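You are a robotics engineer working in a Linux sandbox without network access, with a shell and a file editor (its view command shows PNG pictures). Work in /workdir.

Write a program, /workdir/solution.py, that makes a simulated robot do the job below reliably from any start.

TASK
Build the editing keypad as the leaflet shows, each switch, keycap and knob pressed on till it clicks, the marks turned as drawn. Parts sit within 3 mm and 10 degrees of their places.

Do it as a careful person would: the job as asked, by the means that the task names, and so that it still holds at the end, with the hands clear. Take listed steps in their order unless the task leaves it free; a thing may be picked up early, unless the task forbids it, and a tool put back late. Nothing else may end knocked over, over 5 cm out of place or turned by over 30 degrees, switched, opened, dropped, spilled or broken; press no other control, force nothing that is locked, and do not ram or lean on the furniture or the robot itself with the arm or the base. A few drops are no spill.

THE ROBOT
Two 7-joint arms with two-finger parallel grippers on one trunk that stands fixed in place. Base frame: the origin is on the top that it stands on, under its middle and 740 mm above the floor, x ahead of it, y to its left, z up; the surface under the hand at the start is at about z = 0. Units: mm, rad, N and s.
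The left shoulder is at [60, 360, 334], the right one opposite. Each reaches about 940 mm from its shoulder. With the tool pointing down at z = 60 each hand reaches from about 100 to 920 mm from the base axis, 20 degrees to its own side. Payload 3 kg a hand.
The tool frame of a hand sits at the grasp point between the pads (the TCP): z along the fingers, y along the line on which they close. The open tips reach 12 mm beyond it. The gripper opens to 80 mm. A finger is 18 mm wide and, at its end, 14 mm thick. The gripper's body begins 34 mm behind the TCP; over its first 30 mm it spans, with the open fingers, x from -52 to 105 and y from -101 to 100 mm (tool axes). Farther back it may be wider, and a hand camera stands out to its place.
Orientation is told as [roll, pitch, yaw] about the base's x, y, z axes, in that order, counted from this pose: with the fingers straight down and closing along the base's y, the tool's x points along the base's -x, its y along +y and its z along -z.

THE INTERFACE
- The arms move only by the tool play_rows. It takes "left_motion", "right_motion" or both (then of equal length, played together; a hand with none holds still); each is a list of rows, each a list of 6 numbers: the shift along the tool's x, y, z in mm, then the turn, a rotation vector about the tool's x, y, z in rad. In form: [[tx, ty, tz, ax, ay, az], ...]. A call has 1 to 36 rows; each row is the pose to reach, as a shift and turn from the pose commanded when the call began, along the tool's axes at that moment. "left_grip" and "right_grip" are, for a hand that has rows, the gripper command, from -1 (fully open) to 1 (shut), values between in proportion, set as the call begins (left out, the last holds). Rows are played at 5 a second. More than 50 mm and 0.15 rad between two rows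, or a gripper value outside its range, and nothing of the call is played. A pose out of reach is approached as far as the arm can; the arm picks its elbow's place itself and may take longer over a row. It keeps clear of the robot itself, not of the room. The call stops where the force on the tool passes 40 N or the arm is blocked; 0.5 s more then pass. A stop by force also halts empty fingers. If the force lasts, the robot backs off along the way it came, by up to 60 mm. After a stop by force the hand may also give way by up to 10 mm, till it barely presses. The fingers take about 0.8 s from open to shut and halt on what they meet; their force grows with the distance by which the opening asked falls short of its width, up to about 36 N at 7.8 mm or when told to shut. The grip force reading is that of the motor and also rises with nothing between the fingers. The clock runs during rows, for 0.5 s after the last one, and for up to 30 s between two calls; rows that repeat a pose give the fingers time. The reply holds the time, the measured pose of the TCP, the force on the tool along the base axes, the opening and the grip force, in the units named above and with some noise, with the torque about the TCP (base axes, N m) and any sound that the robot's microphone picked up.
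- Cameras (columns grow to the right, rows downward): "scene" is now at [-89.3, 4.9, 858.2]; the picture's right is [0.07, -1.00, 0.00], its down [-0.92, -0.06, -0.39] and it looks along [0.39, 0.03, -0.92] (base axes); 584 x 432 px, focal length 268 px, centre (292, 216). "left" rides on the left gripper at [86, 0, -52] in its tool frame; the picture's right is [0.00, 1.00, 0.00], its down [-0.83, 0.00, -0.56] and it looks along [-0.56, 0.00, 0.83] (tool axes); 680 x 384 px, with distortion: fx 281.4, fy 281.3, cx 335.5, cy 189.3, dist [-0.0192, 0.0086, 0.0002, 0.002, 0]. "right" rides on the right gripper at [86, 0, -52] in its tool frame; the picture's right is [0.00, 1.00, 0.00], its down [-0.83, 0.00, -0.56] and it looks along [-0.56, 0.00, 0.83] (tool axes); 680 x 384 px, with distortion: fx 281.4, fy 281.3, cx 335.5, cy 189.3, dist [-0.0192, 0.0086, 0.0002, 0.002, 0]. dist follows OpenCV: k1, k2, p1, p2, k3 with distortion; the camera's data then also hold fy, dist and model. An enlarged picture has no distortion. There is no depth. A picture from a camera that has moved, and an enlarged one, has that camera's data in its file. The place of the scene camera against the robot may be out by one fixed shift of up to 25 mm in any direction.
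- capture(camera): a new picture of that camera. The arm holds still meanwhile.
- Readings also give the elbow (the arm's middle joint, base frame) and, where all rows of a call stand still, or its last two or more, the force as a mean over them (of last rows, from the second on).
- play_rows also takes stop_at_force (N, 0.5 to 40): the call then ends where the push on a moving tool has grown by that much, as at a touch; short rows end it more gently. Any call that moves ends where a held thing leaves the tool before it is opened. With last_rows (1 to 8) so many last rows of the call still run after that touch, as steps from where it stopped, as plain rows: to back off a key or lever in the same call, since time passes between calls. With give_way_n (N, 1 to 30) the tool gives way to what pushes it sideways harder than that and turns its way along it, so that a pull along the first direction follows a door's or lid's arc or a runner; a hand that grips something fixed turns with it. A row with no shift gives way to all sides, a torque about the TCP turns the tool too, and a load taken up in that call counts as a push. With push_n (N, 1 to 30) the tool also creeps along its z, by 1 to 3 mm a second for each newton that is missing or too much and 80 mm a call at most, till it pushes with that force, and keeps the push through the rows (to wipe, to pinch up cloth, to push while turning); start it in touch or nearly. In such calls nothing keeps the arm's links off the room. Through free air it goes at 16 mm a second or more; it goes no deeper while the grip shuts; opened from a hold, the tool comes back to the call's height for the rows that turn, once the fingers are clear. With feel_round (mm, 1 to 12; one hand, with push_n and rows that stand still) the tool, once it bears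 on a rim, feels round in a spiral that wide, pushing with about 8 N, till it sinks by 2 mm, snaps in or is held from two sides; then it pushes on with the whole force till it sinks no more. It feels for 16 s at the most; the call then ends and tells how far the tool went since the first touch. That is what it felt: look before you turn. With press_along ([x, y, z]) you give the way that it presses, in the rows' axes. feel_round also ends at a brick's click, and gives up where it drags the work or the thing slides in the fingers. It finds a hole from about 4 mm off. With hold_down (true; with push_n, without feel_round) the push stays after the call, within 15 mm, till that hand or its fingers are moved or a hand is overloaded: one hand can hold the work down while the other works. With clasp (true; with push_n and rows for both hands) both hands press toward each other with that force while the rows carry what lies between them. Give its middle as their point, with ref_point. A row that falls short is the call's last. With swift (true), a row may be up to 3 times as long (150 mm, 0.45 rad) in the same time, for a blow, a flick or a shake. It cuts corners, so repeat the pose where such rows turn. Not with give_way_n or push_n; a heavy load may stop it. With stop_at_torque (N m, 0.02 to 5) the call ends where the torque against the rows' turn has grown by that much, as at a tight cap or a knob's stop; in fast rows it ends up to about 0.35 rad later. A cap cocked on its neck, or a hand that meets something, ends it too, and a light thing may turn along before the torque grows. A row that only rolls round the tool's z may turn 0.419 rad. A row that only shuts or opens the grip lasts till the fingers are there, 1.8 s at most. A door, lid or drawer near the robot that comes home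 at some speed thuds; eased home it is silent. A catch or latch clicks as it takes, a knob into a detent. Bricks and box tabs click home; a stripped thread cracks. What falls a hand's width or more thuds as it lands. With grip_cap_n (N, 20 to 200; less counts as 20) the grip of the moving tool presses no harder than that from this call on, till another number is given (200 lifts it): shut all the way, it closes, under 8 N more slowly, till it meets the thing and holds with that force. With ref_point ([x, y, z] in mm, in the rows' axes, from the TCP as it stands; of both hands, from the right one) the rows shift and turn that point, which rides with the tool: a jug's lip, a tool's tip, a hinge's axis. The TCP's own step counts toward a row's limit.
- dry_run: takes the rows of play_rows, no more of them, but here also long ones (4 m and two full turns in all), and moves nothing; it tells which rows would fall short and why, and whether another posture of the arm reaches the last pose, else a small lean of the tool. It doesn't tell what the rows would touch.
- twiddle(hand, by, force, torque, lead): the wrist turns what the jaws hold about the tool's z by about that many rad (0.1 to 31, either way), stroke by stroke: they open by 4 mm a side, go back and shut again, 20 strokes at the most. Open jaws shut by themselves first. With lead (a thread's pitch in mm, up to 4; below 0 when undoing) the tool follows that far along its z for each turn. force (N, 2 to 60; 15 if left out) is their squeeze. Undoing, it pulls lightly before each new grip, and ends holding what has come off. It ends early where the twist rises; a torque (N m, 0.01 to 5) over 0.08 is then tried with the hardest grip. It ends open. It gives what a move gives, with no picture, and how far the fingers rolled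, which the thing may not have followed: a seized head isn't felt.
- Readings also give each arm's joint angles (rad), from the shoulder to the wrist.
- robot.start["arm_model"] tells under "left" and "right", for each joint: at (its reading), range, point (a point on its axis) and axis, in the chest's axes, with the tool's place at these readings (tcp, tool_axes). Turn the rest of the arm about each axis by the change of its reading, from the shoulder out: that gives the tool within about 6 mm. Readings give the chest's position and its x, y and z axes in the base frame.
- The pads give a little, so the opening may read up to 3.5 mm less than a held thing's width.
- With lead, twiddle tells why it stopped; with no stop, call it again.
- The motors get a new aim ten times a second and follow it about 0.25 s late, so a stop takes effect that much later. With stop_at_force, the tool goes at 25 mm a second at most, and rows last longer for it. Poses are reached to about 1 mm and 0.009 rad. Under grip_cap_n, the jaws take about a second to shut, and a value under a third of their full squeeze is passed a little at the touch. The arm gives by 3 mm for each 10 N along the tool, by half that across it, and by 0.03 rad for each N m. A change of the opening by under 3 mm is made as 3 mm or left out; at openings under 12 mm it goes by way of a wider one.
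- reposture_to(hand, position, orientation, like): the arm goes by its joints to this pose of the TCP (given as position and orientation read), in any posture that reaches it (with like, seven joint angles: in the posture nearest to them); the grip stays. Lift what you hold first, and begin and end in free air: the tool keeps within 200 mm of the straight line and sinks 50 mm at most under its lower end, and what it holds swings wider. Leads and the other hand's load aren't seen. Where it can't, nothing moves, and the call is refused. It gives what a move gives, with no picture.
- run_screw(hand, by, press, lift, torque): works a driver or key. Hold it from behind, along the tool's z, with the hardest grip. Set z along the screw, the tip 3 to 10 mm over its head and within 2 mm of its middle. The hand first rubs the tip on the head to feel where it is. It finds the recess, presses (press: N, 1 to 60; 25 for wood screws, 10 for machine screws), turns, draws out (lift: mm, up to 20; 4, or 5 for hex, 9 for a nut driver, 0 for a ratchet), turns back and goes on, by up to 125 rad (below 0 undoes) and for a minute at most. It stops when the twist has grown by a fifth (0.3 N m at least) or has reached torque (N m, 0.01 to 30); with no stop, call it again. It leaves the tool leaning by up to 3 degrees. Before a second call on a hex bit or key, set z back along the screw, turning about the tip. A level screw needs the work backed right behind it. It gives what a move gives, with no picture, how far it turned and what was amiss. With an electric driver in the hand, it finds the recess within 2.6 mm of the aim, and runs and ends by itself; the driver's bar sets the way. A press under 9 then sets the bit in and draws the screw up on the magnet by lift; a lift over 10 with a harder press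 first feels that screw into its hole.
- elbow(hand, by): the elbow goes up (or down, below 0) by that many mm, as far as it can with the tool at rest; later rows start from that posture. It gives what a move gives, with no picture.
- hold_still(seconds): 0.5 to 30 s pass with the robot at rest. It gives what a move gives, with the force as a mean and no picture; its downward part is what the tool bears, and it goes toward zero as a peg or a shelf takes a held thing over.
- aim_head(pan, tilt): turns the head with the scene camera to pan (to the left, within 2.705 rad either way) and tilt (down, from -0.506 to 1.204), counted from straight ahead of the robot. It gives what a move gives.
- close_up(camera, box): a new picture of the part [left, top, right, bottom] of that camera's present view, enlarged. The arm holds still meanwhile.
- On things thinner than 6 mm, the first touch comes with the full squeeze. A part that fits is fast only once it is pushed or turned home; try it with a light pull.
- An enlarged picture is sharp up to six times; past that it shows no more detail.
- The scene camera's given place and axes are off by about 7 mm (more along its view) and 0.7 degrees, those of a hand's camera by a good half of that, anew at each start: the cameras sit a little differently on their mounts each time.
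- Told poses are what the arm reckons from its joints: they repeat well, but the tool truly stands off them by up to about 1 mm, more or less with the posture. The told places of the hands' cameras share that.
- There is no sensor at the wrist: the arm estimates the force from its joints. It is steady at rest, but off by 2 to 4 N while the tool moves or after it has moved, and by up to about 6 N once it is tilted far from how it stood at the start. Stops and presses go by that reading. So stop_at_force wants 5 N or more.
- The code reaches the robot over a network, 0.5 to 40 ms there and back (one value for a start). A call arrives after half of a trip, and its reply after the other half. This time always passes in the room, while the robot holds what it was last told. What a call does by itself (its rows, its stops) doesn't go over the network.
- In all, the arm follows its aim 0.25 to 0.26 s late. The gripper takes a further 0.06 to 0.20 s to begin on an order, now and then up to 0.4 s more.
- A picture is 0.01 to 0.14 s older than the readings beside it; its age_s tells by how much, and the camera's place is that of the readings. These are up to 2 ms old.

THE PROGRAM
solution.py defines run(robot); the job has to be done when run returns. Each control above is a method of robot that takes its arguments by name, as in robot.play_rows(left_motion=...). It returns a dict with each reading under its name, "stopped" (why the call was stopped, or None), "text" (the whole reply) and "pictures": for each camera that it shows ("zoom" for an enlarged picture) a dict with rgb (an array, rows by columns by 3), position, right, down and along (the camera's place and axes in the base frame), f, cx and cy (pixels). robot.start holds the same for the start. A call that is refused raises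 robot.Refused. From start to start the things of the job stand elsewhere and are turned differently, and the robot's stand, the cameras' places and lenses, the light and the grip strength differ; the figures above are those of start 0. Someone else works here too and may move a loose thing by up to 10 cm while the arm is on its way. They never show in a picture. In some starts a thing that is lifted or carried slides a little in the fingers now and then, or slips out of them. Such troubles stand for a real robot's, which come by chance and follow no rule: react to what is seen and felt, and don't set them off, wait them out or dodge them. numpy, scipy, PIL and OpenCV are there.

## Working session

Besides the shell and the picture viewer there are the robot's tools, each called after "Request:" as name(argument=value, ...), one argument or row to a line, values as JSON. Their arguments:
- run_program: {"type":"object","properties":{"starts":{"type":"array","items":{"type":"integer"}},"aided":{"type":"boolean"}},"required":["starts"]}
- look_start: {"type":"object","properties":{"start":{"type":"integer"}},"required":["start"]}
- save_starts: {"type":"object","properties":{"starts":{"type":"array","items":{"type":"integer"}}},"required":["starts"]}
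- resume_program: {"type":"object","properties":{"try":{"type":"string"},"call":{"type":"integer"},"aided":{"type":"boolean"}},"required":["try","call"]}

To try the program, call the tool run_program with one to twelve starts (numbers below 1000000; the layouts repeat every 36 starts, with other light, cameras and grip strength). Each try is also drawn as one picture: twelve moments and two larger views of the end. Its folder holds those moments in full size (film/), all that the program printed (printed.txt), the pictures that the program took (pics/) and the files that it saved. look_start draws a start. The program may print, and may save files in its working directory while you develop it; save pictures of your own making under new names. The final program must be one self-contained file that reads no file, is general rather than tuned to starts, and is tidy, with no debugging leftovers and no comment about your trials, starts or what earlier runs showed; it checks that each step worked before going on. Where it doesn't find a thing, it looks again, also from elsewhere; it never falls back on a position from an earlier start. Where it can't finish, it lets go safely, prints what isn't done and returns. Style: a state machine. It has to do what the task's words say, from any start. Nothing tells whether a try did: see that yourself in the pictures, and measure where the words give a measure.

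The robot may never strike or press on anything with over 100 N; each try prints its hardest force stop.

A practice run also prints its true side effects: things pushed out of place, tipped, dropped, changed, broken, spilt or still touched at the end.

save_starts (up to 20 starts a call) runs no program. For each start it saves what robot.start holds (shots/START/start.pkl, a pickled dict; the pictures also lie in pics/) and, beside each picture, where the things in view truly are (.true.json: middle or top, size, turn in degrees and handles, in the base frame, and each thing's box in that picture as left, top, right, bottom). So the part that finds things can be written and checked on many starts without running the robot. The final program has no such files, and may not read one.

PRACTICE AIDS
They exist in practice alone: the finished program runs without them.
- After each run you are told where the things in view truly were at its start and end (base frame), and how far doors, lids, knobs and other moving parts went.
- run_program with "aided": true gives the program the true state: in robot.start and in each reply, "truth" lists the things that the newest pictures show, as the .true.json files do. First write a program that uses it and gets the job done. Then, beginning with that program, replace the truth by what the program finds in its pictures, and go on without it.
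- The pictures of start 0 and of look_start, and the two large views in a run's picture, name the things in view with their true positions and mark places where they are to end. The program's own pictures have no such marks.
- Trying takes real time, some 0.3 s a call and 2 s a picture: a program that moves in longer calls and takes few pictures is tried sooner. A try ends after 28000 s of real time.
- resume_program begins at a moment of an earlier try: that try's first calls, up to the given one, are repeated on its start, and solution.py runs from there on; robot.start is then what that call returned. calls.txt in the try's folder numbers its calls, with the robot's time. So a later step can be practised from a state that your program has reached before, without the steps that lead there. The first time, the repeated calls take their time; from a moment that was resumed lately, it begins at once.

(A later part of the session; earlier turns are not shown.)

```bash
cd /workdir; cat src/10_geometry.py src/20_kit.py src/30_vision.py
```

```text
import collections
import functools
import itertools

import cv2
import numpy as np
from scipy import ndimage
from scipy.optimize import least_squares
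from scipy.spatial import ConvexHull
from scipy.spatial.transform import Rotation

# ---------------------------------------------------------------- geometry

QUARTER = np.pi / 2
UP = np.array([0.0, 0.0, 1.0])


def wrap(angle, period=2 * np.pi):
    return (angle + period / 2) % period - period / 2


def turn(vector):
    return cv2.Rodrigues(np.asarray(vector, float))[0]


def turn_vector(matrix):
    return Rotation.from_matrix(matrix).as_rotvec()


class Pose:
    """A rigid placement: position p (mm) and axes R (as columns)."""

    def __init__(self, p=(0, 0, 0), R=None):
        self.p = np.array(p, float)
        self.R = np.eye(3) if R is None else R

    @staticmethod
    def flat(x, y, z, yaw=0.0):
        return Pose((x, y, z), turn((0, 0, yaw)))

    def __matmul__(self, other):
        return Pose(self.p + self.R @ other.p, self.R @ other.R)

    def __call__(self, points):
        return np.asarray(points, float) @ self.R.T + self.p

    def inverse(self):
        return Pose(-self.R.T @ self.p, self.R.T)

    def moved(self, shift):
        return Pose(self.p + shift, self.R)

    def nudged(self, step):
        """Shifted and turned along its own axes by a six-vector."""
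        return self @ Pose(step[:3], turn(step[3:6]))

    def step_to(self, other):
        relative = self.inverse() @ other
        return np.r_[relative.p, turn_vector(relative.R)]

    @property
    def yaw(self):
        return float(np.arctan2(-self.R[0, 1], self.R[1, 1]))

    @property
    def tilt(self):
        return float(np.arccos(min(1.0, abs(self.R[2, 2]))))


def apart(one, other, radius=80.0):
    """How far, at the most, points within `radius` of the origin of a pose lie from those of another."""
    step = one.step_to(other)
    return np.linalg.norm(step[:3]) + radius * np.linalg.norm(step[3:])


TOOL_DOWN = np.diag([-1.0, 1.0, -1.0])


def tool_pose(position, yaw, pitch=0.0):
    return Pose(position, turn((0, 0, yaw)) @ turn((0, pitch, 0)) @ TOOL_DOWN)


def rectangle(x0, x1, y0, y1):
    return np.array([(x0, y0), (x1, y0), (x1, y1), (x0, y1)], float)


def square(half):
    return rectangle(-half, half, -half, half)


def disc(radius, sides=24):
    angles = np.arange(sides) * 2 * np.pi / sides
    return radius * np.stack([np.cos(angles), np.sin(angles)], 1)


def rounded(half, radius):
    corner = [half - radius + radius * np.array([np.cos(a), np.sin(a)]) for a in (0, QUARTER / 2, QUARTER)]
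    return np.vstack([np.array(corner) @ turn((0, 0, k * QUARTER))[:2, :2].T for k in range(4)])


def at_height(outline, z):
    return np.c_[outline, np.full(len(outline), z)]


def grid(low, high, spacing):
    counts = np.ceil(np.subtract(high, low) / spacing).astype(int) + 1
    axes = [np.linspace(*span) for span in zip(low, high, counts)]
    return np.stack(np.meshgrid(*axes), -1).reshape(-1, len(axes))


class Solid:
    """The convex body spanned by level outlines, given as (outline, height) pairs."""

    def __init__(self, *levels):
        self.points = np.vstack([at_height(outline, z) for outline, z in levels])
        self.planes = np.unique(ConvexHull(self.points).equations.round(6), axis=0)
        self.middle = self.points.mean(0)
        self.radius = np.linalg.norm(self.points - self.middle, axis=1).max()

    def gaps(self, points):
        """How far each point lies outside the body, at the least."""
        return (points @ self.planes[:, :3].T + self.planes[:, 3]).max(1)

    def gap(self, points):
        return float(self.gaps(points).min())

    def hides(self, eye, points, grow=-0.08):
        start = self.planes[:, :3] @ eye + self.planes[:, 3] - grow
        rate = (points - eye) @ self.planes[:, :3].T
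        crossing = -start / np.where(np.abs(rate) < 1e-9, 1e-9, rate)
        enter = np.where(rate < 0, crossing, -np.inf).max(1)
        leave = np.where(rate >= 0, crossing, np.inf).min(1)
        return (enter < leave) & (enter < 1) & (leave > 0)


def prism(outline, bottom, top):
    return Solid((outline, bottom), (outline, top))
# ---------------------------------------------------------------- the kit

DARKER, LIGHTER, TEALER, ANY = np.full(3, -0.58), np.full(3, 0.58), np.array([-0.95, -0.2, -0.2]), np.zeros(3)


class Shape:
    """What a camera sees of a thing: convex solids; flat marks, each a counter-clockwise outline with
    the way the colour changes on entering it (`contrast` is that for the solids); and covers, solids that
    only hide what lies behind them. A shape that is `turned` looks the same from all round its z axis."""

    def __init__(self, solids=(), marks=(), covers=(), spacing=0.5, contrast=ANY, turned=False):
        self.solids, self.marks, self.covers = list(solids), list(marks), list(covers)
        self.spacing, self.contrast, self.turned = spacing, contrast, turned


class Kind:
    """A kind of part: its shape, the turn after which it looks the same, and the colours of body and mark."""

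    def __init__(self, name, group, shape, period, colours):
        self.name, self.group, self.shape, self.period = name, group, shape, period
        self.colours = np.array(colours, float)
        self.face, self.top, self.width, self.tips = SIZES[group]
        self.points, self.middle = np.vstack([solid.points for solid in shape.solids]), self.top / 2 * UP
        self.blank = shape if group == "switch" else Shape(shape.solids, [UNDERSIDES[group]], turned=shape.turned)
        self.body = prism(square(self.width / 2) if period else disc(self.width / 2, 16), 0, self.top)


# Heights over the underside of a part's marked face and its top, its width, and where the finger tips hold it.
SIZES = {"switch": (12.0, 15.7, 15.7, 3.3), "keycap": (10.8, 10.8, 18.3, 0.8), "knob": (17.8, 17.8, 22.4, 4.0)}
UNDERSIDES = {"keycap": (at_height(square(2.2)[::-1], 0), DARKER), "knob": (at_height(disc(3.2, 12)[::-1], 0), DARKER)}
WHITE, INK = (255, 255, 255), (45, 43, 43)


def keycap(name, colours, quarters, *marks):
    skirt = rounded(9.15, 1.2)
    body = Solid((skirt, 0), (skirt, 3.35), (rounded(7.6, 1.8), 10), (rounded(6.8, 1.3), 10.5))
    contrast = LIGHTER if colours[1] is WHITE else DARKER
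    shape = Shape([body], [(at_height(np.array(mark, float), 10.8), contrast) for mark in marks])
    return Kind(name + " keycap", "keycap", shape, quarters * QUARTER, colours)


ARROWS = [np.array([(x, -3.22), (x + 4.93, 0), (x, 3.22)]) for x in (-4.93, 0)]
PLUS = [np.array([(4.45, -1.14), (4.45, 1.14), (1.14, 1.14)]) @ turn((0, 0, k * QUARTER))[:2, :2].T for k in range(4)]
# The keycaps in the leaflet's order, with their marks as drawn when the shafts are on the right.
KEYCAPS = [
    keycap("white", ((226, 228, 227), INK), 4, *[-arrow for arrow in ARROWS]),
    keycap("green", ((76, 148, 91), WHITE), 4, [(-3.2, -4.3), (4.5, 0), (-3.2, 4.3)]),
    keycap("yellow", ((231, 197, 72), INK), 2, rectangle(1, 3.35, -3.85, 3.85), rectangle(-3.35, -1, -3.85, 3.85)),
    keycap("black", ((52, 54, 56), WHITE), 1, square(3.43)),
    keycap("purple", ((116, 86, 157), WHITE), 4, *ARROWS),
    keycap("red", ((180, 62, 60), WHITE), 1, disc(3.93)),
    keycap("blue", ((60, 108, 183), WHITE), 1, np.vstack(PLUS)),
    keycap("pink", ((229, 150, 174), INK), 2, rectangle(-4.4, 4.4, -1.12, 1.12)),
    keycap("orange", ((218, 126, 61), INK), 1, disc(4.55, 4)),
]
SWITCH = Kind("switch", "switch", Shape(
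    [Solid((rounded(5.4, 0.4), 0), (rounded(6.9, 0.5), 1.75), (rounded(6.9, 0.5), 5.22)),
     Solid(*[(rounded(half, 0.7), z) for half, z in ((7.85, 5.22), (7.85, 6.25), (7.04, 10.3), (5.67, 11.9))]),
     prism(rectangle(-2.03, 2.03, -0.66, 0.66), 11.9, 15.7), prism(rectangle(-0.66, 0.66, -2.03, 2.03), 11.9, 15.7)],
    [(at_height(square(3.44), 11.95), TEALER)]), QUARTER, ((190, 200, 201), (40, 135, 128)))
KNOB = Kind("knob", "knob", Shape(
    [Solid((disc(10.55), 0), (disc(11.1), 1.5), (disc(11.1), 16), (disc(10.15), 17.8))], contrast=DARKER, turned=True),
    None, ((45, 47, 52), (45, 47, 52)))
KINDS = [SWITCH, KNOB] + KEYCAPS

# The case's frame lies on the table under its middle, x toward the shafts, y toward the longer row.
CASE_HALF = np.array([94.8, 52.4])
PLATE_Z, SHAFT_Z, SOCKET_PITCH = 24.0, 38.0, 25.0
SOCKETS = np.array([(-71.75 + SOCKET_PITCH * i, y) for y, count in ((21, 5), (-23, 4)) for i in range(count)], float)
SHAFTS = np.array([(67.25, 21), (67.25, -23)])
SOCKET_HALF = 7.13
CASE_RIM = rectangle(-CASE_HALF[0], CASE_HALF[0], -CASE_HALF[1], CASE_HALF[1])
CASE_BODY = prism(CASE_RIM, 0, PLATE_Z)
KEYPAD_BODY = prism(CASE_RIM * 1.04, 0, 45)  # with room for all that goes on the case
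CASE_WALLS = [prism(np.vstack([square(0.2) + CASE_RIM[k - end] for end in (0, 1)]), 0, PLATE_Z) for k in range(4)]
CASE_DETAILS = [prism(outline, PLATE_Z - 0.5, PLATE_Z) for outline in (
    *(square(SOCKET_HALF) + spot for spot in SOCKETS),
    *(square(2.5) + screw for screw in rectangle(-89, 89, -46.5, 46.5)),
    rectangle(-76, -37, -47, -40.5))]  # the maker's name
SHAFT_BODIES = [Solid((disc(6.2, 8) + spot, PLATE_Z), (disc(3.2, 8) + spot, SHAFT_Z)) for spot in SHAFTS]


class Slot:
    """The place of one part on the case. `rim` and `seat` are the heights of the part's underside
    when it first meets what it goes on, and when it has clicked home."""

    def __init__(self, name, kind, spot, rim, seat):
        self.name, self.kind, self.rim, self.home = name, kind, rim, Pose((*spot, seat))
        half = kind.width / 2 - 0.3
        self.cover = Solid((square(half) + spot, PLATE_Z), (square(half - 1.5) + spot, seat + kind.face - 0.6))
        self.filled = False


def make_slots():
    """The leaflet's steps: all switches, then all keycaps, then the knobs."""
    return ([Slot(f"switch {i + 1}", SWITCH, spot, PLATE_Z, 19.15) for i, spot in enumerate(SOCKETS)]
            + [Slot(kind.name, kind, spot, 34.9, 31.2) for kind, spot in zip(KEYCAPS, SOCKETS)]
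            + [Slot(f"knob {i + 1}", KNOB, spot, SHAFT_Z, 26.2) for i, spot in enumerate(SHAFTS)])


def case_shape(slots):
    """The case with the parts that are on it so far."""
    marks = [(at_height(CASE_RIM, PLATE_Z), ANY)]
    for spot, switch, cap in zip(SOCKETS, slots, slots[len(SOCKETS):]):
        top = cap if cap.filled else switch
        if top.filled:
            marks += [(top.home(outline), contrast) for outline, contrast in top.kind.shape.marks]
        else:
            marks.append((at_height(square(SOCKET_HALF) + spot, PLATE_Z), DARKER))
    return Shape([], marks, [slot.cover for slot in slots if slot.filled], spacing=1.2)


# The leaflet's frame lies on the table at the middle of its foot, x toward its back, where the wall is.
LEAFLET_HALF, LEAFLET_LEAN, LEAFLET_DEPTH, LEAFLET_HEIGHT = 210.0, 152.0, 192.0, 265.0
LEAFLET_RIM = np.array([(0, 1, 0), (0, -1, 0), (1, -1, 1), (1, 1, 1)]) * (LEAFLET_LEAN, LEAFLET_HALF, LEAFLET_HEIGHT)
LEAFLET = Shape([], [(LEAFLET_RIM, LIGHTER)], spacing=8.0)
LEAFLET_BODY = Solid((rectangle(0, LEAFLET_DEPTH + 30, -LEAFLET_HALF, LEAFLET_HALF), 0),
                     (rectangle(LEAFLET_LEAN, LEAFLET_DEPTH + 30, -LEAFLET_HALF, LEAFLET_HALF), LEAFLET_HEIGHT))
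# ---------------------------------------------------------------- pictures

class View:
    """One picture with its camera. `fix` corrects the told place of the camera, along its own axes.
    `tool` is the pose of the hand that took it; `screens` are (solid, pose) pairs that block the view."""

    def __init__(self, picture, fix=np.zeros(6)):
        self.tool, self.screens = None, []
        self.image = np.asarray(picture["rgb"], np.float32)
        left, _, right = np.linalg.svd(np.array([picture["right"], picture["down"], picture["along"]]).T)
        self.told = Pose(picture["position"], left @ right)
        self.camera = self.told.nudged(fix)
        self.focal = np.array([picture["f"], picture.get("fy", picture["f"])])
        self.centre = np.array([picture["cx"], picture["cy"]]) - 0.5
        self.dist = picture.get("dist")
        self.size = np.array(self.image.shape[1::-1])

    def distort(self, xy):
        if self.dist is None:
            return xy
        k1, k2, p1, p2, k3 = self.dist
        x, y = np.clip(xy[..., 0], -2, 2), np.clip(xy[..., 1], -2, 2)
        r = x * x + y * y
        gain = r * (k1 + r * (k2 + r * k3))
        return xy + np.stack([x * gain + 2 * p1 * x * y + p2 * (r + 2 * x * x),
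                              y * gain + p1 * (r + 2 * y * y) + 2 * p2 * x * y], -1)

    def project(self, points):
        local = (np.asarray(points, float) - self.camera.p) @ self.camera.R
        return self.centre + self.focal * self.distort(local[..., :2] / np.maximum(local[..., 2:], 1e-3))

    def on_level(self, pixels, z):
        wanted = xy = (np.asarray(pixels, float) - self.centre) / self.focal
        for _ in range(4):
            xy = xy + wanted - self.distort(xy)
        return self.along_rays(self.camera(np.concatenate([xy, np.ones_like(xy[..., :1])], -1)), z)

    def along_rays(self, points, z):
        """The points moved along the lines of sight to this height."""
        rays = points - self.camera.p
        return self.camera.p + rays * (z - self.camera.p[2]) / np.minimum(rays[..., 2:], -1e-3)

    def inside(self, pixels, margin=0.0):
        return np.all((pixels >= margin) & (pixels <= self.size - 1 - margin), -1)

    def hidden(self, points, screens, grow=0.5):
        """Which of the points lie behind one of these screens."""
        behind, rays = np.zeros(len(points), bool), points - self.camera.p
        rays /= np.linalg.norm(rays, axis=1, keepdims=True)
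        for solid, place in screens:
            back, toward = place.inverse(), place(solid.middle) - self.camera.p
            near = toward @ toward - (rays @ toward) ** 2 < (solid.radius + 2 * grow) ** 2
            if near.any():
                behind[near] |= solid.hides(back(self.camera.p), back(points[near]), grow)
        return behind

    def scale(self, point):
        """Pixels per mm at a point."""
        return self.focal[0] / max(1.0, (point - self.camera.p) @ self.camera.R[:, 2])

    def sample(self, pixels, image=None):
        pixels = pixels.astype(np.float32)
        return cv2.remap(self.image if image is None else image, pixels[..., 0], pixels[..., 1],
                         cv2.INTER_LINEAR, borderMode=cv2.BORDER_REPLICATE)

    def flatten(self, pose, half, density):
        """The x-y plane of `pose` as seen square on (columns along x, rows along y), and where it is in view."""
        xs, ys = (np.arange(-round(h * density), round(h * density) + 1) / density for h in np.broadcast_to(half, 2))
        x, y = np.meshgrid(xs, ys)
        pixels = self.project(pose(np.stack([x, y, np.zeros_like(x)], -1)))
        blur = 0.4 * self.scale(pose.p) / density
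        image = cv2.GaussianBlur(self.image, (0, 0), min(blur, 4.0)) if blur > 0.6 else self.image
        return self.sample(pixels, image), self.inside(pixels)


class Edges:
    """Points along the visible edges of a shape in one view, and where the picture shows those edges."""

    def __init__(self, view, shape, pose):
        self.view = view
        eye = pose.inverse()(view.camera.p)
        outlines = [solid.points[cv2.convexHull(view.project(pose(solid.points)).astype(np.float32),
                                                clockwise=True, returnPoints=False)[:, 0]] for solid in shape.solids]
        points, tangents, contrasts, owners = [], [], [], []
        for index, (outline, contrast) in enumerate([(outline, shape.contrast) for outline in outlines] + shape.marks):
            sides = np.roll(outline, -1, 0) - outline
            lengths = np.linalg.norm(sides, axis=1)
            counts = np.maximum((lengths > 0.6) * 1, (lengths / shape.spacing - 0.8).astype(int))
            side = np.repeat(np.arange(len(outline)), counts)
            share = (np.arange(len(side)) - (np.cumsum(counts) - counts)[side] + 1) / (counts[side] + 1)
            points.append(outline[side] + sides[side] * share[:, None])
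            tangents.append(sides[side] / lengths[side, None])
            contrasts += [contrast] * len(side)
            owners += [index] * len(side)
        points = np.vstack(points)
        seen = (pose(points) - view.camera.p) @ view.camera.R[:, 2] > 20
        for index, solid in enumerate(shape.solids):
            seen &= ~solid.hides(eye, points, 0.1 if solid.points[:, 2].max() > 15 else -0.08) | np.equal(owners, index)
        for solid in shape.covers:
            seen &= ~solid.hides(eye, points)
        seen &= ~view.hidden(pose(points), view.screens)
        self.points, self.tangents, self.contrasts = points[seen], np.vstack(tangents)[seen], np.array(contrasts)[seen]
        self.marked = self.contrasts.any(1) & (np.array(owners)[seen] >= len(outlines))

    def measure(self, pose, reach):
        """Looks across each edge, `reach` mm to both sides, for the sharpest change of colour."""
        view = self.view
        pixels = view.project(pose(self.points))
        self.scale = view.scale(pose(np.average(self.points, 0, view.inside(pixels) + 1e-6)))
        along = view.project(pose(self.points + 0.1 * self.tangents)) - pixels
        along /= np.linalg.norm(along, axis=1, keepdims=True) + 1e-9
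        self.normals = np.stack([along[:, 1], -along[:, 0]], 1)
        span = max(2.0, round(reach * self.scale))
        offsets = np.arange(-span - 2.5, span + 2.6, 0.5)
        across = pixels[:, None] + offsets[None, :, None] * self.normals[:, None]
        spread = max(0.6, 0.12 * self.scale)
        profile = sum(view.sample(across + k * spread * along[:, None]) for k in (-1, 0, 1)) / 3
        slope = ndimage.gaussian_filter1d(profile, 2.0, axis=1, order=1) * 2
        grey = slope.mean(2, keepdims=True)
        strength = np.where(self.contrasts.any(1)[:, None], (slope * self.contrasts[:, None]).sum(2),
                            np.linalg.norm(slope - 0.4 * grey, axis=2))
        favoured = strength * (1 - 0.3 * (offsets / span) ** 2)
        best, rows = favoured[:, 5:-5].argmax(1) + 5, np.arange(len(pixels))
        before, peak, after = (strength[rows, best + k] for k in (-1, 0, 1))
        fine = 0.5 * (before - after) / np.minimum(before - 2 * peak + after, -1e-6)
        self.in_view = view.inside(pixels, span + 2)
        self.found = pixels + (offsets[best] + 0.5 * np.clip(fine, -1, 1))[:, None] * self.normals
        clearness = np.clip(peak / (0.06 * profile.mean((1, 2)) + 2.0), 0, 1)
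        self.weights = clearness * (np.abs(fine) < 1.5) * self.in_view * np.where(self.marked, 1.0, 0.5)

    def misses(self, pose):
        return ((self.view.project(pose(self.points)) - self.found) * self.normals).sum(1) / self.scale

    def support(self, pose, chosen=True):
        """The share of the chosen points in view that lie on a clear edge."""
        chosen = chosen & self.in_view
        good = np.abs(self.misses(pose)) < max(0.4, 0.7 / self.scale)
        good &= self.weights > np.where(self.marked, 0.3, 0.12)
        return float(good[chosen].sum() / max(chosen.sum(), 12))


ON_TABLE = np.array([5, 5, 0.001, 1e-5, 1e-5, 1.0])


def fit(views, shape, guess, leeway=ON_TABLE, reaches=(1.2, 0.6, 0.5)):
    """The pose near `guess` at which the shape's edges lie on those of the pictures.
    `leeway` is how far each of its six coordinates may be expected to be off."""
    pose, step, leeway = guess, np.zeros(6), np.r_[leeway[:5], 1e-5 if shape.turned else leeway[5]]
    deltas = np.diag([0.02, 0.02, 0.02, 0.002, 0.002, 0.002])
    for reach in reaches:
        edges = [Edges(view, shape, pose) for view in views]
        edges = [edge for edge in edges if len(edge.points)]
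        if not edges:
            return guess, []
        for edge in edges:
            edge.measure(pose, reach)
        weights = np.concatenate([edge.weights for edge in edges])

        def misses(at):
            placed = guess.nudged(at)
            return np.concatenate([edge.misses(placed) for edge in edges])

        slopes = np.stack([(misses(step + delta) - misses(step)) / delta.sum() for delta in deltas], 1)
        for tolerance in np.maximum(np.array([1.0, 0.5, 0.3, 0.2]) * reach, 0.4):
            miss = misses(step)
            trust = weights / (1 + (miss / tolerance) ** 2) ** 2 / 0.3 ** 2
            normal = slopes.T @ (slopes * trust[:, None]) + np.diag(leeway ** -2.0)
            step = step - np.linalg.solve(normal, slopes.T @ (trust * miss) + step / leeway ** 2)
        pose = guess.nudged(step)
    return pose, edges


def agreement(edges, pose, marked=True):
    return min((edge.support(pose, edge.marked == marked) for edge in edges), default=0.0)
```

```bash
cd /workdir; cat src/40_finding.py src/45_fallen.py
```

```text
# ---------------------------------------------------------------- finding things

TABLE_AREA = np.array([(-100.0, -660.0), (680.0, 760.0)])  # where there may be table
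TABLE_WIDTH = 1225.0


class Part:
    """A loose part as last seen."""

    def __init__(self, kind, pose, score):
        self.kind, self.pose, self.score = kind, pose, score
        self.middle, self.bottom = pose(kind.middle), pose(kind.points)[:, 2].min()
        self.standing = bool(pose.R[2, 2] > 0.98 and self.bottom < 3)  # upright on the table


class MarkBank:
    """The marks of all kinds at all turns, as small pictures to compare with."""

    DENSITY, HALF, LEVEL = 1.5, 10, 11.0

    def __init__(self):
        size = 2 * self.HALF + 1
        self.window = np.hypot(*(np.mgrid[:size, :size] - self.HALF)) <= 6.2 * self.DENSITY
        self.entries = [(kind, yaw) for kind in KINDS if kind.shape.marks
                        for yaw in np.arange(0, kind.period - 0.01, np.radians(10))]
        masks = []
        for kind, yaw in self.entries:
            mask = np.zeros((8 * size, 8 * size), np.uint8)
            for outline, _ in kind.shape.marks:
                corners = 8 * (Pose.flat(0, 0, 0, yaw)(outline)[:, :2] * self.DENSITY + self.HALF) + 3.5
                cv2.fillPoly(mask, [np.round(16 * corners).astype(np.int32)], 255, shift=4)
            mask = cv2.resize(mask, (size, size), interpolation=cv2.INTER_AREA) / np.float32(255)
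            masks.append(cv2.GaussianBlur(mask, (0, 0), 0.6)[self.window])
        self.shares = np.mean(masks, 1)
        self.masks = np.array(masks) - self.shares[:, None]
        self.power = (self.masks ** 2).sum(1)
        blurred = np.array([(1, 0), (0.15, 0.85)])
        self.colours = np.log(np.array([blurred @ kind.colours for kind, _ in self.entries]) + 45)

    def scan(self, image, seen):
        """Rows of (score, column, row, entry), best first, wherever a mark and its colours match."""
        kernel = self.window.astype(np.float32) / self.window.sum()
        mean = cv2.filter2D(image, -1, kernel)
        spread = (cv2.filter2D(image ** 2, -1, kernel) - mean ** 2).sum(2)
        whole = cv2.erode(seen.astype(np.uint8), np.ones(kernel.shape, np.uint8), borderValue=0) > 0
        spots = np.argwhere((spread > (0.2 * mean.mean(2) + 2) ** 2) & whole)
        windows = np.lib.stride_tricks.sliding_window_view(image, kernel.shape, (0, 1))
        hits = [np.zeros((0, 4))]
        for rows, columns in (spots[k:k + 3000].T for k in range(0, len(spots), 3000)):
            values = windows[rows - self.HALF, columns - self.HALF][..., self.window]
            steps = (values.reshape(-1, values.shape[2]) @ self.masks.T / self.power).reshape(len(rows), 3, -1)
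            explained = (steps ** 2).sum(1) * self.power / ((spread[rows, columns, None] + 60) * self.window.sum())
            spot, entry = np.nonzero(explained > 0.45)
            step = steps[spot, :, entry]
            body = mean[rows[spot], columns[spot]] - step * self.shares[entry, None]
            odd = np.log(np.maximum(np.stack([body, body + step], 1), 0) + 45) - self.colours[entry]
            hue = odd - odd.mean(2, keepdims=True)
            mismatch = (((odd[:, 0] - odd[:, 1]).mean(1) / 0.9) ** 2 + (hue[:, 0] ** 2).sum(1) / 0.55 ** 2
                        + ((hue[:, 0] - hue[:, 1]) ** 2).sum(1) / 0.7 ** 2)
            hits.append(np.c_[explained[spot, entry] * np.exp(-mismatch), columns[spot], rows[spot], entry])
        hits = np.vstack(hits)
        hits = hits[hits[:, 0] > 0.45]
        return hits[np.argsort(-hits[:, 0])]


MARKS = MarkBank()


def find_parts(view, centre, half):
    """The parts that stand on the table within `half` of `centre`: upright, or in the case of knobs on either end."""
    image, seen = view.flatten(Pose((*centre[:2], MARKS.LEVEL)), np.add(half, 16), MARKS.DENSITY)
    middle = (np.array(image.shape[1::-1]) - 1) / 2
    parts = []

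    def add(kind, pixel, height, yaws, reaches):
        seen_at = np.r_[centre[:2] + (pixel - middle) / MARKS.DENSITY, MARKS.LEVEL]
        x, y, _ = view.on_level(view.project(seen_at), height)
        fits = [fit([view], kind.shape, Pose.flat(x, y, 0, yaw), reaches=reaches) for yaw in yaws]
        parts.append(max((Part(kind, pose, likeness(kind, pose, edges)) for pose, edges in fits),
                         key=lambda part: part.score))

    hits = MARKS.scan(image, seen)
    while len(hits):
        distances = np.linalg.norm(hits[:, 1:3] - hits[0, 1:3], axis=1) / MARKS.DENSITY
        kind, yaws = MARKS.entries[int(hits[0, 3])][0], []
        for entry in hits[(distances < 2) & (hits[:, 0] > 0.88 * hits[0, 0]), 3]:
            rival, yaw = MARKS.entries[int(entry)]
            if rival is kind and all(abs(wrap(yaw - other, kind.period)) > 0.3 for other in yaws):
                yaws.append(yaw)
        add(kind, hits[0, 1:3], kind.face, yaws[:5], (1.2, 0.6, 0.5))
        hits = hits[distances > 12]
    grey = np.log(image.mean(2) + 10)
    darkness = cv2.GaussianBlur(grey, (0, 0), 20 * MARKS.DENSITY) - cv2.GaussianBlur(grey, (0, 0), 6 * MARKS.DENSITY)
    for row, column in np.argwhere((darkness == cv2.dilate(darkness, np.ones((31, 31)))) & (darkness > 0.15) & seen):
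        patch = cv2.getRectSubPix(image, (17, 17), (float(column), float(row)))
        if np.ptp(np.median(patch, (0, 1))) < 30 and np.percentile(patch, 95) < 2 * np.median(patch) + 25:
            add(KNOB, np.array([column, row]), KNOB.top / 2, [0.0], (7, 4, 2, 1))
    return distinct([oriented(part, [view]) for part in parts if borne_out(part, view)])


def oriented(part, views):
    """The same part. A knob, whose outline doesn't tell its ends apart, is turned over if the views show
    a dark bore in its top, or none in its underside."""
    doubt = 0.0
    for view, (z, side) in itertools.product(views, ((0, -1), (KNOB.top, 1)) if part.kind is KNOB else ()):
        ray = view.camera.p - part.middle
        facing = side * part.pose.R[:, 2] @ ray / np.linalg.norm(ray)
        middle, ring = (np.median(view.sample(view.project(part.pose(at_height(disc(radius), z)))[None]))
                        for radius in (1.5, 6.8))
        doubt += side * max(0, facing - 0.25) * (np.log((ring + 4) / (middle + 4)) - 0.4)
    return Part(KNOB, part.pose @ Pose(KNOB.top * UP, turn((np.pi, 0, 0))), part.score) if doubt > 0 else part


def borne_out(part, view):
    """Whether a view shows the whole of a fitted part, and as clearly as it should from that far."""
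    least = 0.78 if part.kind.shape.marks and view.scale(part.middle) > 3 else 0.62
    return part.score > least and view.inside(view.project(part.pose(part.kind.points))).all()


def likeness(kind, pose, edges):
    """From 0 to 1, how well the pictures bear out a fitted part."""
    outline = agreement(edges, pose, False)
    return (outline + agreement(edges, pose)) / 2 if kind.shape.marks else outline


def distinct(parts):
    kept = []
    for part in sorted(parts, key=lambda part: -part.score):
        if all(np.linalg.norm(part.pose.p[:2] - other.pose.p[:2]) > 13 for other in kept):
            kept.append(part)
    return kept


def footprint(view, z=0.0):
    """Middle and half size of the piece of table that a view shows."""
    corners = view.on_level(rectangle(0, view.size[0], 0, view.size[1]), z)[:, :2]
    low, high = np.maximum(corners.min(0), TABLE_AREA[0]), np.minimum(corners.max(0), TABLE_AREA[1])
    return (low + high) / 2, np.maximum((high - low) / 2, 1)


def find_edge(view):
    """How far to the side the table's right edge lies: where the colour changes all along a line."""
    image, seen = view.flatten(Pose((220, -570, 0)), (330, 200), 0.25)
    logs = cv2.GaussianBlur(np.log(image + 20), (0, 0), 1.0)
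    tint = logs - 0.7 * logs.mean(2, keepdims=True)
    steps = np.minimum(np.linalg.norm(tint[4:] - tint[:-4], axis=2), 0.15) * seen[4:] * seen[:-4]
    return -762.0 + 4 * steps.mean(1).argmax()


def find_leaflet(view):
    """The pose of the leaflet: the board whose foot and lower sides best part white paper from its surroundings."""
    slope = np.array([LEAFLET_LEAN, 0, LEAFLET_HEIGHT]) / np.hypot(LEAFLET_LEAN, LEAFLET_HEIGHT)
    foot = [np.array([0, y, 0]) for y in np.linspace(-200, 200, 15)]
    sides = [up * slope + (0, side * LEAFLET_HALF, 0) for side in (-1, 1) for up in np.linspace(10, 130, 7)]
    inward = 6 * np.array([slope] * len(foot) + [(0, -np.sign(point[1]), 0) for point in sides])
    white = np.log(cv2.GaussianBlur(view.image.min(2), (0, 0), 0.7) + 10)
    places = np.mgrid[280:720:6, -300:500:8, 0:1].reshape(3, -1).T
    best = (0.1, None)
    for yaw in np.radians(np.arange(-12, 13, 2.0)):
        inner, outer = (view.sample(view.project(places[:, None] + Pose.flat(0, 0, 0, yaw)(foot + sides + k * inward)),
                                    white) for k in (1, -1))
        scores = np.clip(inner - outer, -0.1, 0.3).mean(1)
        if scores.max() > best[0]:
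            best = (scores.max(), Pose.flat(*places[scores.argmax()], yaw))
    if best[1] is None:
        return None
    return fit([view], LEAFLET, best[1], np.array([10, 10, 1e-3, 1e-5, 1e-5, 0.05]), (8, 5))[0]


def guess_case(view, centre, half, count=3):
    """Likely poses of the case: where the picture is busy at its rim and slots, and plain between them."""
    density, margin = 0.6, 125
    image, seen = view.flatten(Pose((*centre[:2], PLATE_Z + 2)), np.add(half, margin), density)
    logs = cv2.GaussianBlur(np.log(image + 25), (0, 0), 1.0)
    slope = np.sqrt(sum(cv2.Sobel(logs, -1, *way, scale=0.125) ** 2 for way in ((1, 0), (0, 1))).sum(2))
    busy = np.where(seen, np.clip(slope / 0.06, 0.2, 1), 0.4).astype(np.float32)
    size = round(margin * density)
    grid = np.stack([*np.meshgrid(*[np.arange(-size, size + 1) / density] * 2), np.zeros((2 * size + 1,) * 2)], -1)
    rim = (np.abs(grid[..., :2]) - CASE_HALF).max(2)
    slot = np.minimum(np.abs(grid[..., None, :2] - SOCKETS).max(3).min(2) - 9.5,
                      np.linalg.norm(grid[..., None, :2] - SHAFTS, axis=3).min(2) - 7)
    pattern = np.zeros(rim.shape, np.float32)
    for area, weight in ((np.abs(rim) < 2.5, 1), (slot < 0, 1.5), ((rim < -5) & (slot > 2), -2.5)):
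        pattern[area] = weight / area.sum()
    guesses = []
    for degrees in range(0, 360, 3):
        turned = cv2.warpAffine(pattern, cv2.getRotationMatrix2D((size, size), -degrees, 1), pattern.shape)
        scores = cv2.matchTemplate(busy, turned, cv2.TM_CCORR)
        _, score, _, at = cv2.minMaxLoc(scores)
        x, y = centre[:2] + (at - (np.array(scores.shape[::-1]) - 1) / 2) / density
        guesses.append((score, Pose.flat(x, y, 0, np.radians(degrees))))
    kept = []
    for _, pose in sorted(guesses, key=lambda guess: -guess[0]):
        if all(np.linalg.norm(pose.p - other.p) > 20 or abs(wrap(pose.yaw - other.yaw)) > 0.3 for other in kept):
            kept.append(pose)
    return kept[:count]


def shows_sockets(view, case):
    """Whether a view takes in all the sockets of a case at this pose."""
    sockets = case(at_height(SOCKETS, PLATE_Z))
    return np.all(view.inside(view.project(sockets), 7 * view.scale(case.p)) & ~view.hidden(sockets, view.screens))


def fit_case(view, shape, guesses, height=1.0, tilt=0.002):
    """The best fit of the case from these guesses, or None if the picture bears none of them out.
    `height` and `tilt` are how far off the view's idea of the table may be."""
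    def better(best, guess):
        if best[0] > 0.88:
            return best
        pose, _ = fit([view], shape, guess, np.array([8, 8, height, 1e-5, 1e-5, 0.05]), (5, 2.5, 1.2))
        pose, edges = fit([view], shape, pose, np.array([2, 2, height, tilt, tilt, 0.02]), (0.8, 0.5))
        score = min(agreement(edges, pose), 1.3 * agreement(edges, pose, False) + 0.1)
        return (score, pose) if score > best[0] + 0.05 else best

    best = functools.reduce(better, guesses, (0.5, None))
    # The rows of sockets also match fairly well when they are off by one. It takes a view of their ends to tell.
    shifted = [best[1] @ Pose((way * SOCKET_PITCH, 0, 0)) for way in (-1, 1) if best[1]]
    if all(shows_sockets(view, case) for case in shifted):
        best = functools.reduce(better, shifted, best)
    return best[1]


def calibrate(sightings, shape, case, leeway):
    """Refines together a camera's fix and the case's pose, from (view, pose at which it shows the case) pairs.
    `leeway` is how far the six coordinates of the one, then the other, may be off. Returns both, or None if
    the views don't come to agree. Their cameras are corrected in place."""
    views, poses = zip(*sightings)
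    state = np.zeros(12)
    for reach, tolerance in ((0.6, 30), (1.5, 0.7), (0.6, 0.3)):
        edges = [Edges(view, shape, pose) for view, pose in zip(views, poses)]
        if not all(len(edge.points) for edge in edges):
            return None
        for edge, pose in zip(edges, poses):
            edge.measure(pose, reach)

        def misses(trial):
            for view in views:
                view.camera = view.told.nudged(trial[:6])
            miss = np.concatenate([np.sqrt(edge.weights) * edge.misses(case.nudged(trial[6:])) for edge in edges])
            return np.r_[miss / (1 + (miss / tolerance) ** 2) ** 0.4, 3 * trial / leeway]

        state = least_squares(misses, state, x_scale=leeway, max_nfev=15).x
        misses(state)
        poses = [case.nudged(state[6:])] * len(views)
    agreed = np.mean([agreement([edge], poses[0]) for edge in edges])
    log("    agreed", [round(agreement([edge], poses[0]), 2) for edge in edges])  #DBG
    return (state[:6], poses[0]) if agreed > 0.55 else None


# ---------------------------------------------------------------- finding fallen parts

def edge_field(image, faint):
    """For each pixel, how clear an edge it lies on, and that times the cosine and sine of twice the edge's angle.
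    Edges with the slope `faint` count half."""
    logs = cv2.GaussianBlur(np.log(image + 20), (0, 0), 0.8)
    dx, dy = (cv2.Sobel(logs, -1, *way, scale=0.125) for way in ((1, 0), (0, 1)))
    field = np.stack([dx * dx + dy * dy, dx * dx - dy * dy, 2 * dx * dy], -1).sum(2)
    return field / (field[..., :1] + faint ** 2)


class Oddness:
    """Where a view shows edges of all directions close together that none of the known (solid, pose) pairs,
    grown by `slack` mm, accounts for."""

    DENSITY = 1.2

    def __init__(self, view, centre, half, known, slack):
        self.view, self.centre = view, centre
        image, seen = view.flatten(Pose(centre), half, self.DENSITY)
        self.middle = (np.array(seen.shape) - 1) / 2
        y, x = (np.indices(seen.shape).reshape(2, -1) - self.middle[:, None]) / self.DENSITY
        covered = view.hidden(view.along_rays(centre + np.c_[x, y, 0 * x], 0), known + view.screens, slack)
        field = edge_field(image, 0.12) * (seen & ~covered.reshape(seen.shape))[..., None]
        field = cv2.GaussianBlur(field, (0, 0), 7 * self.DENSITY, borderType=cv2.BORDER_CONSTANT)
        self.map = field[..., 0] - np.hypot(field[..., 1], field[..., 2])

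    def at(self, points):
        offsets = (self.view.along_rays(points, self.centre[2]) - self.centre)[:, 1::-1]
        return ndimage.map_coordinates(self.map, (offsets * self.DENSITY + self.middle).T, order=1)


def attitudes(turned):
    """Rotations that cover, to about 10 degrees, all the ways in which a part can lie."""
    heights = np.linspace(1, -1, 160)
    spins = [0] if turned else np.arange(6) * QUARTER / 6
    return [Rotation.from_euler("ZYZ", (2.4 * k, np.arccos(z), spin)).as_matrix()
            for k, z in enumerate(heights) for spin in spins]


class Silhouettes:
    """Scores, in one view, the outlines of a shape at many small shifts from a point."""

    DENSITY, SPAN, HALF = 1.5, 18, 42

    def __init__(self, view, point, shifts):
        ray = point - view.camera.p
        self.distance = np.linalg.norm(ray)
        across = np.cross(view.camera.R[:, 1], ray)
        across /= np.linalg.norm(across)
        self.plane = Pose(point, np.c_[across, np.cross(ray, across) / self.distance, ray / self.distance])
        image, seen = view.flatten(self.plane, self.HALF / self.DENSITY, self.DENSITY)
        field = edge_field(image, 0.045)[..., 1:] * seen[..., None]
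        self.windows = np.lib.stride_tricks.sliding_window_view(field, (2 * self.SPAN + 1,) * 2, (0, 1))
        self.moves = np.clip(np.round(self.project(shifts)).astype(int) + self.SPAN, 0, 2 * self.SPAN)

    def project(self, offsets):
        local = offsets @ self.plane.R
        return self.DENSITY * local[:, :2] / (1 + local[:, 2:] / self.distance)

    def scores(self, clouds):
        """For each shift, how well the outlines of these clouds of points (counted from the point) lie on edges."""
        total, length = 0.0, 0.0
        for cloud in clouds:
            hull = cv2.convexHull(self.project(cloud).astype(np.float32))[:, 0] @ (1, 1j)
            hull = np.r_[hull, hull[0]]
            run = np.r_[0, np.cumsum(np.abs(np.diff(hull)))]
            outline = np.interp(np.linspace(0, run[-1], int(run[-1] / 3) + 2), run, hull)
            sides, middles = np.diff(outline), (outline[1:] + outline[:-1]) / 2
            doubled = -sides ** 2 / np.abs(sides)
            columns, rows = np.round([middles.real, middles.imag]).astype(int) + self.HALF - self.SPAN
            total += np.tensordot(np.c_[doubled.real, doubled.imag].astype(np.float32), self.windows[rows, columns])
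            length += run[-1]
        return total[self.moves[:, 1], self.moves[:, 0]] / length


def find_fallen(views, point, middles, kind):
    """The part of this kind, however it lies, that best fits several close views of a point.
    Its middle is at one of `middles`."""
    shape, shifts = kind.blank, middles - point
    judges, guesses = [Silhouettes(view, point, shifts) for view in views], []
    for axes in attitudes(shape.turned):
        clouds = [(solid.points - kind.middle) @ axes.T for solid in shape.solids]
        scores = sum(judge.scores(clouds) for judge in judges)
        guesses.append((scores.max(), Pose(point + shifts[scores.argmax()] - axes @ kind.middle, axes)))
    parts = []
    for _, guess in sorted(guesses, key=lambda guess: -guess[0])[:16]:
        pose, edges = fit(views, shape, guess, np.array([3, 3, 3, 0.3, 0.3, 0.3]), (1.8, 1.2, 0.8, 0.5))
        parts.append(Part(kind, pose, np.mean([edge.support(pose) for edge in edges] or [0])))
    return oriented(max(parts, key=lambda part: part.score), views)
```

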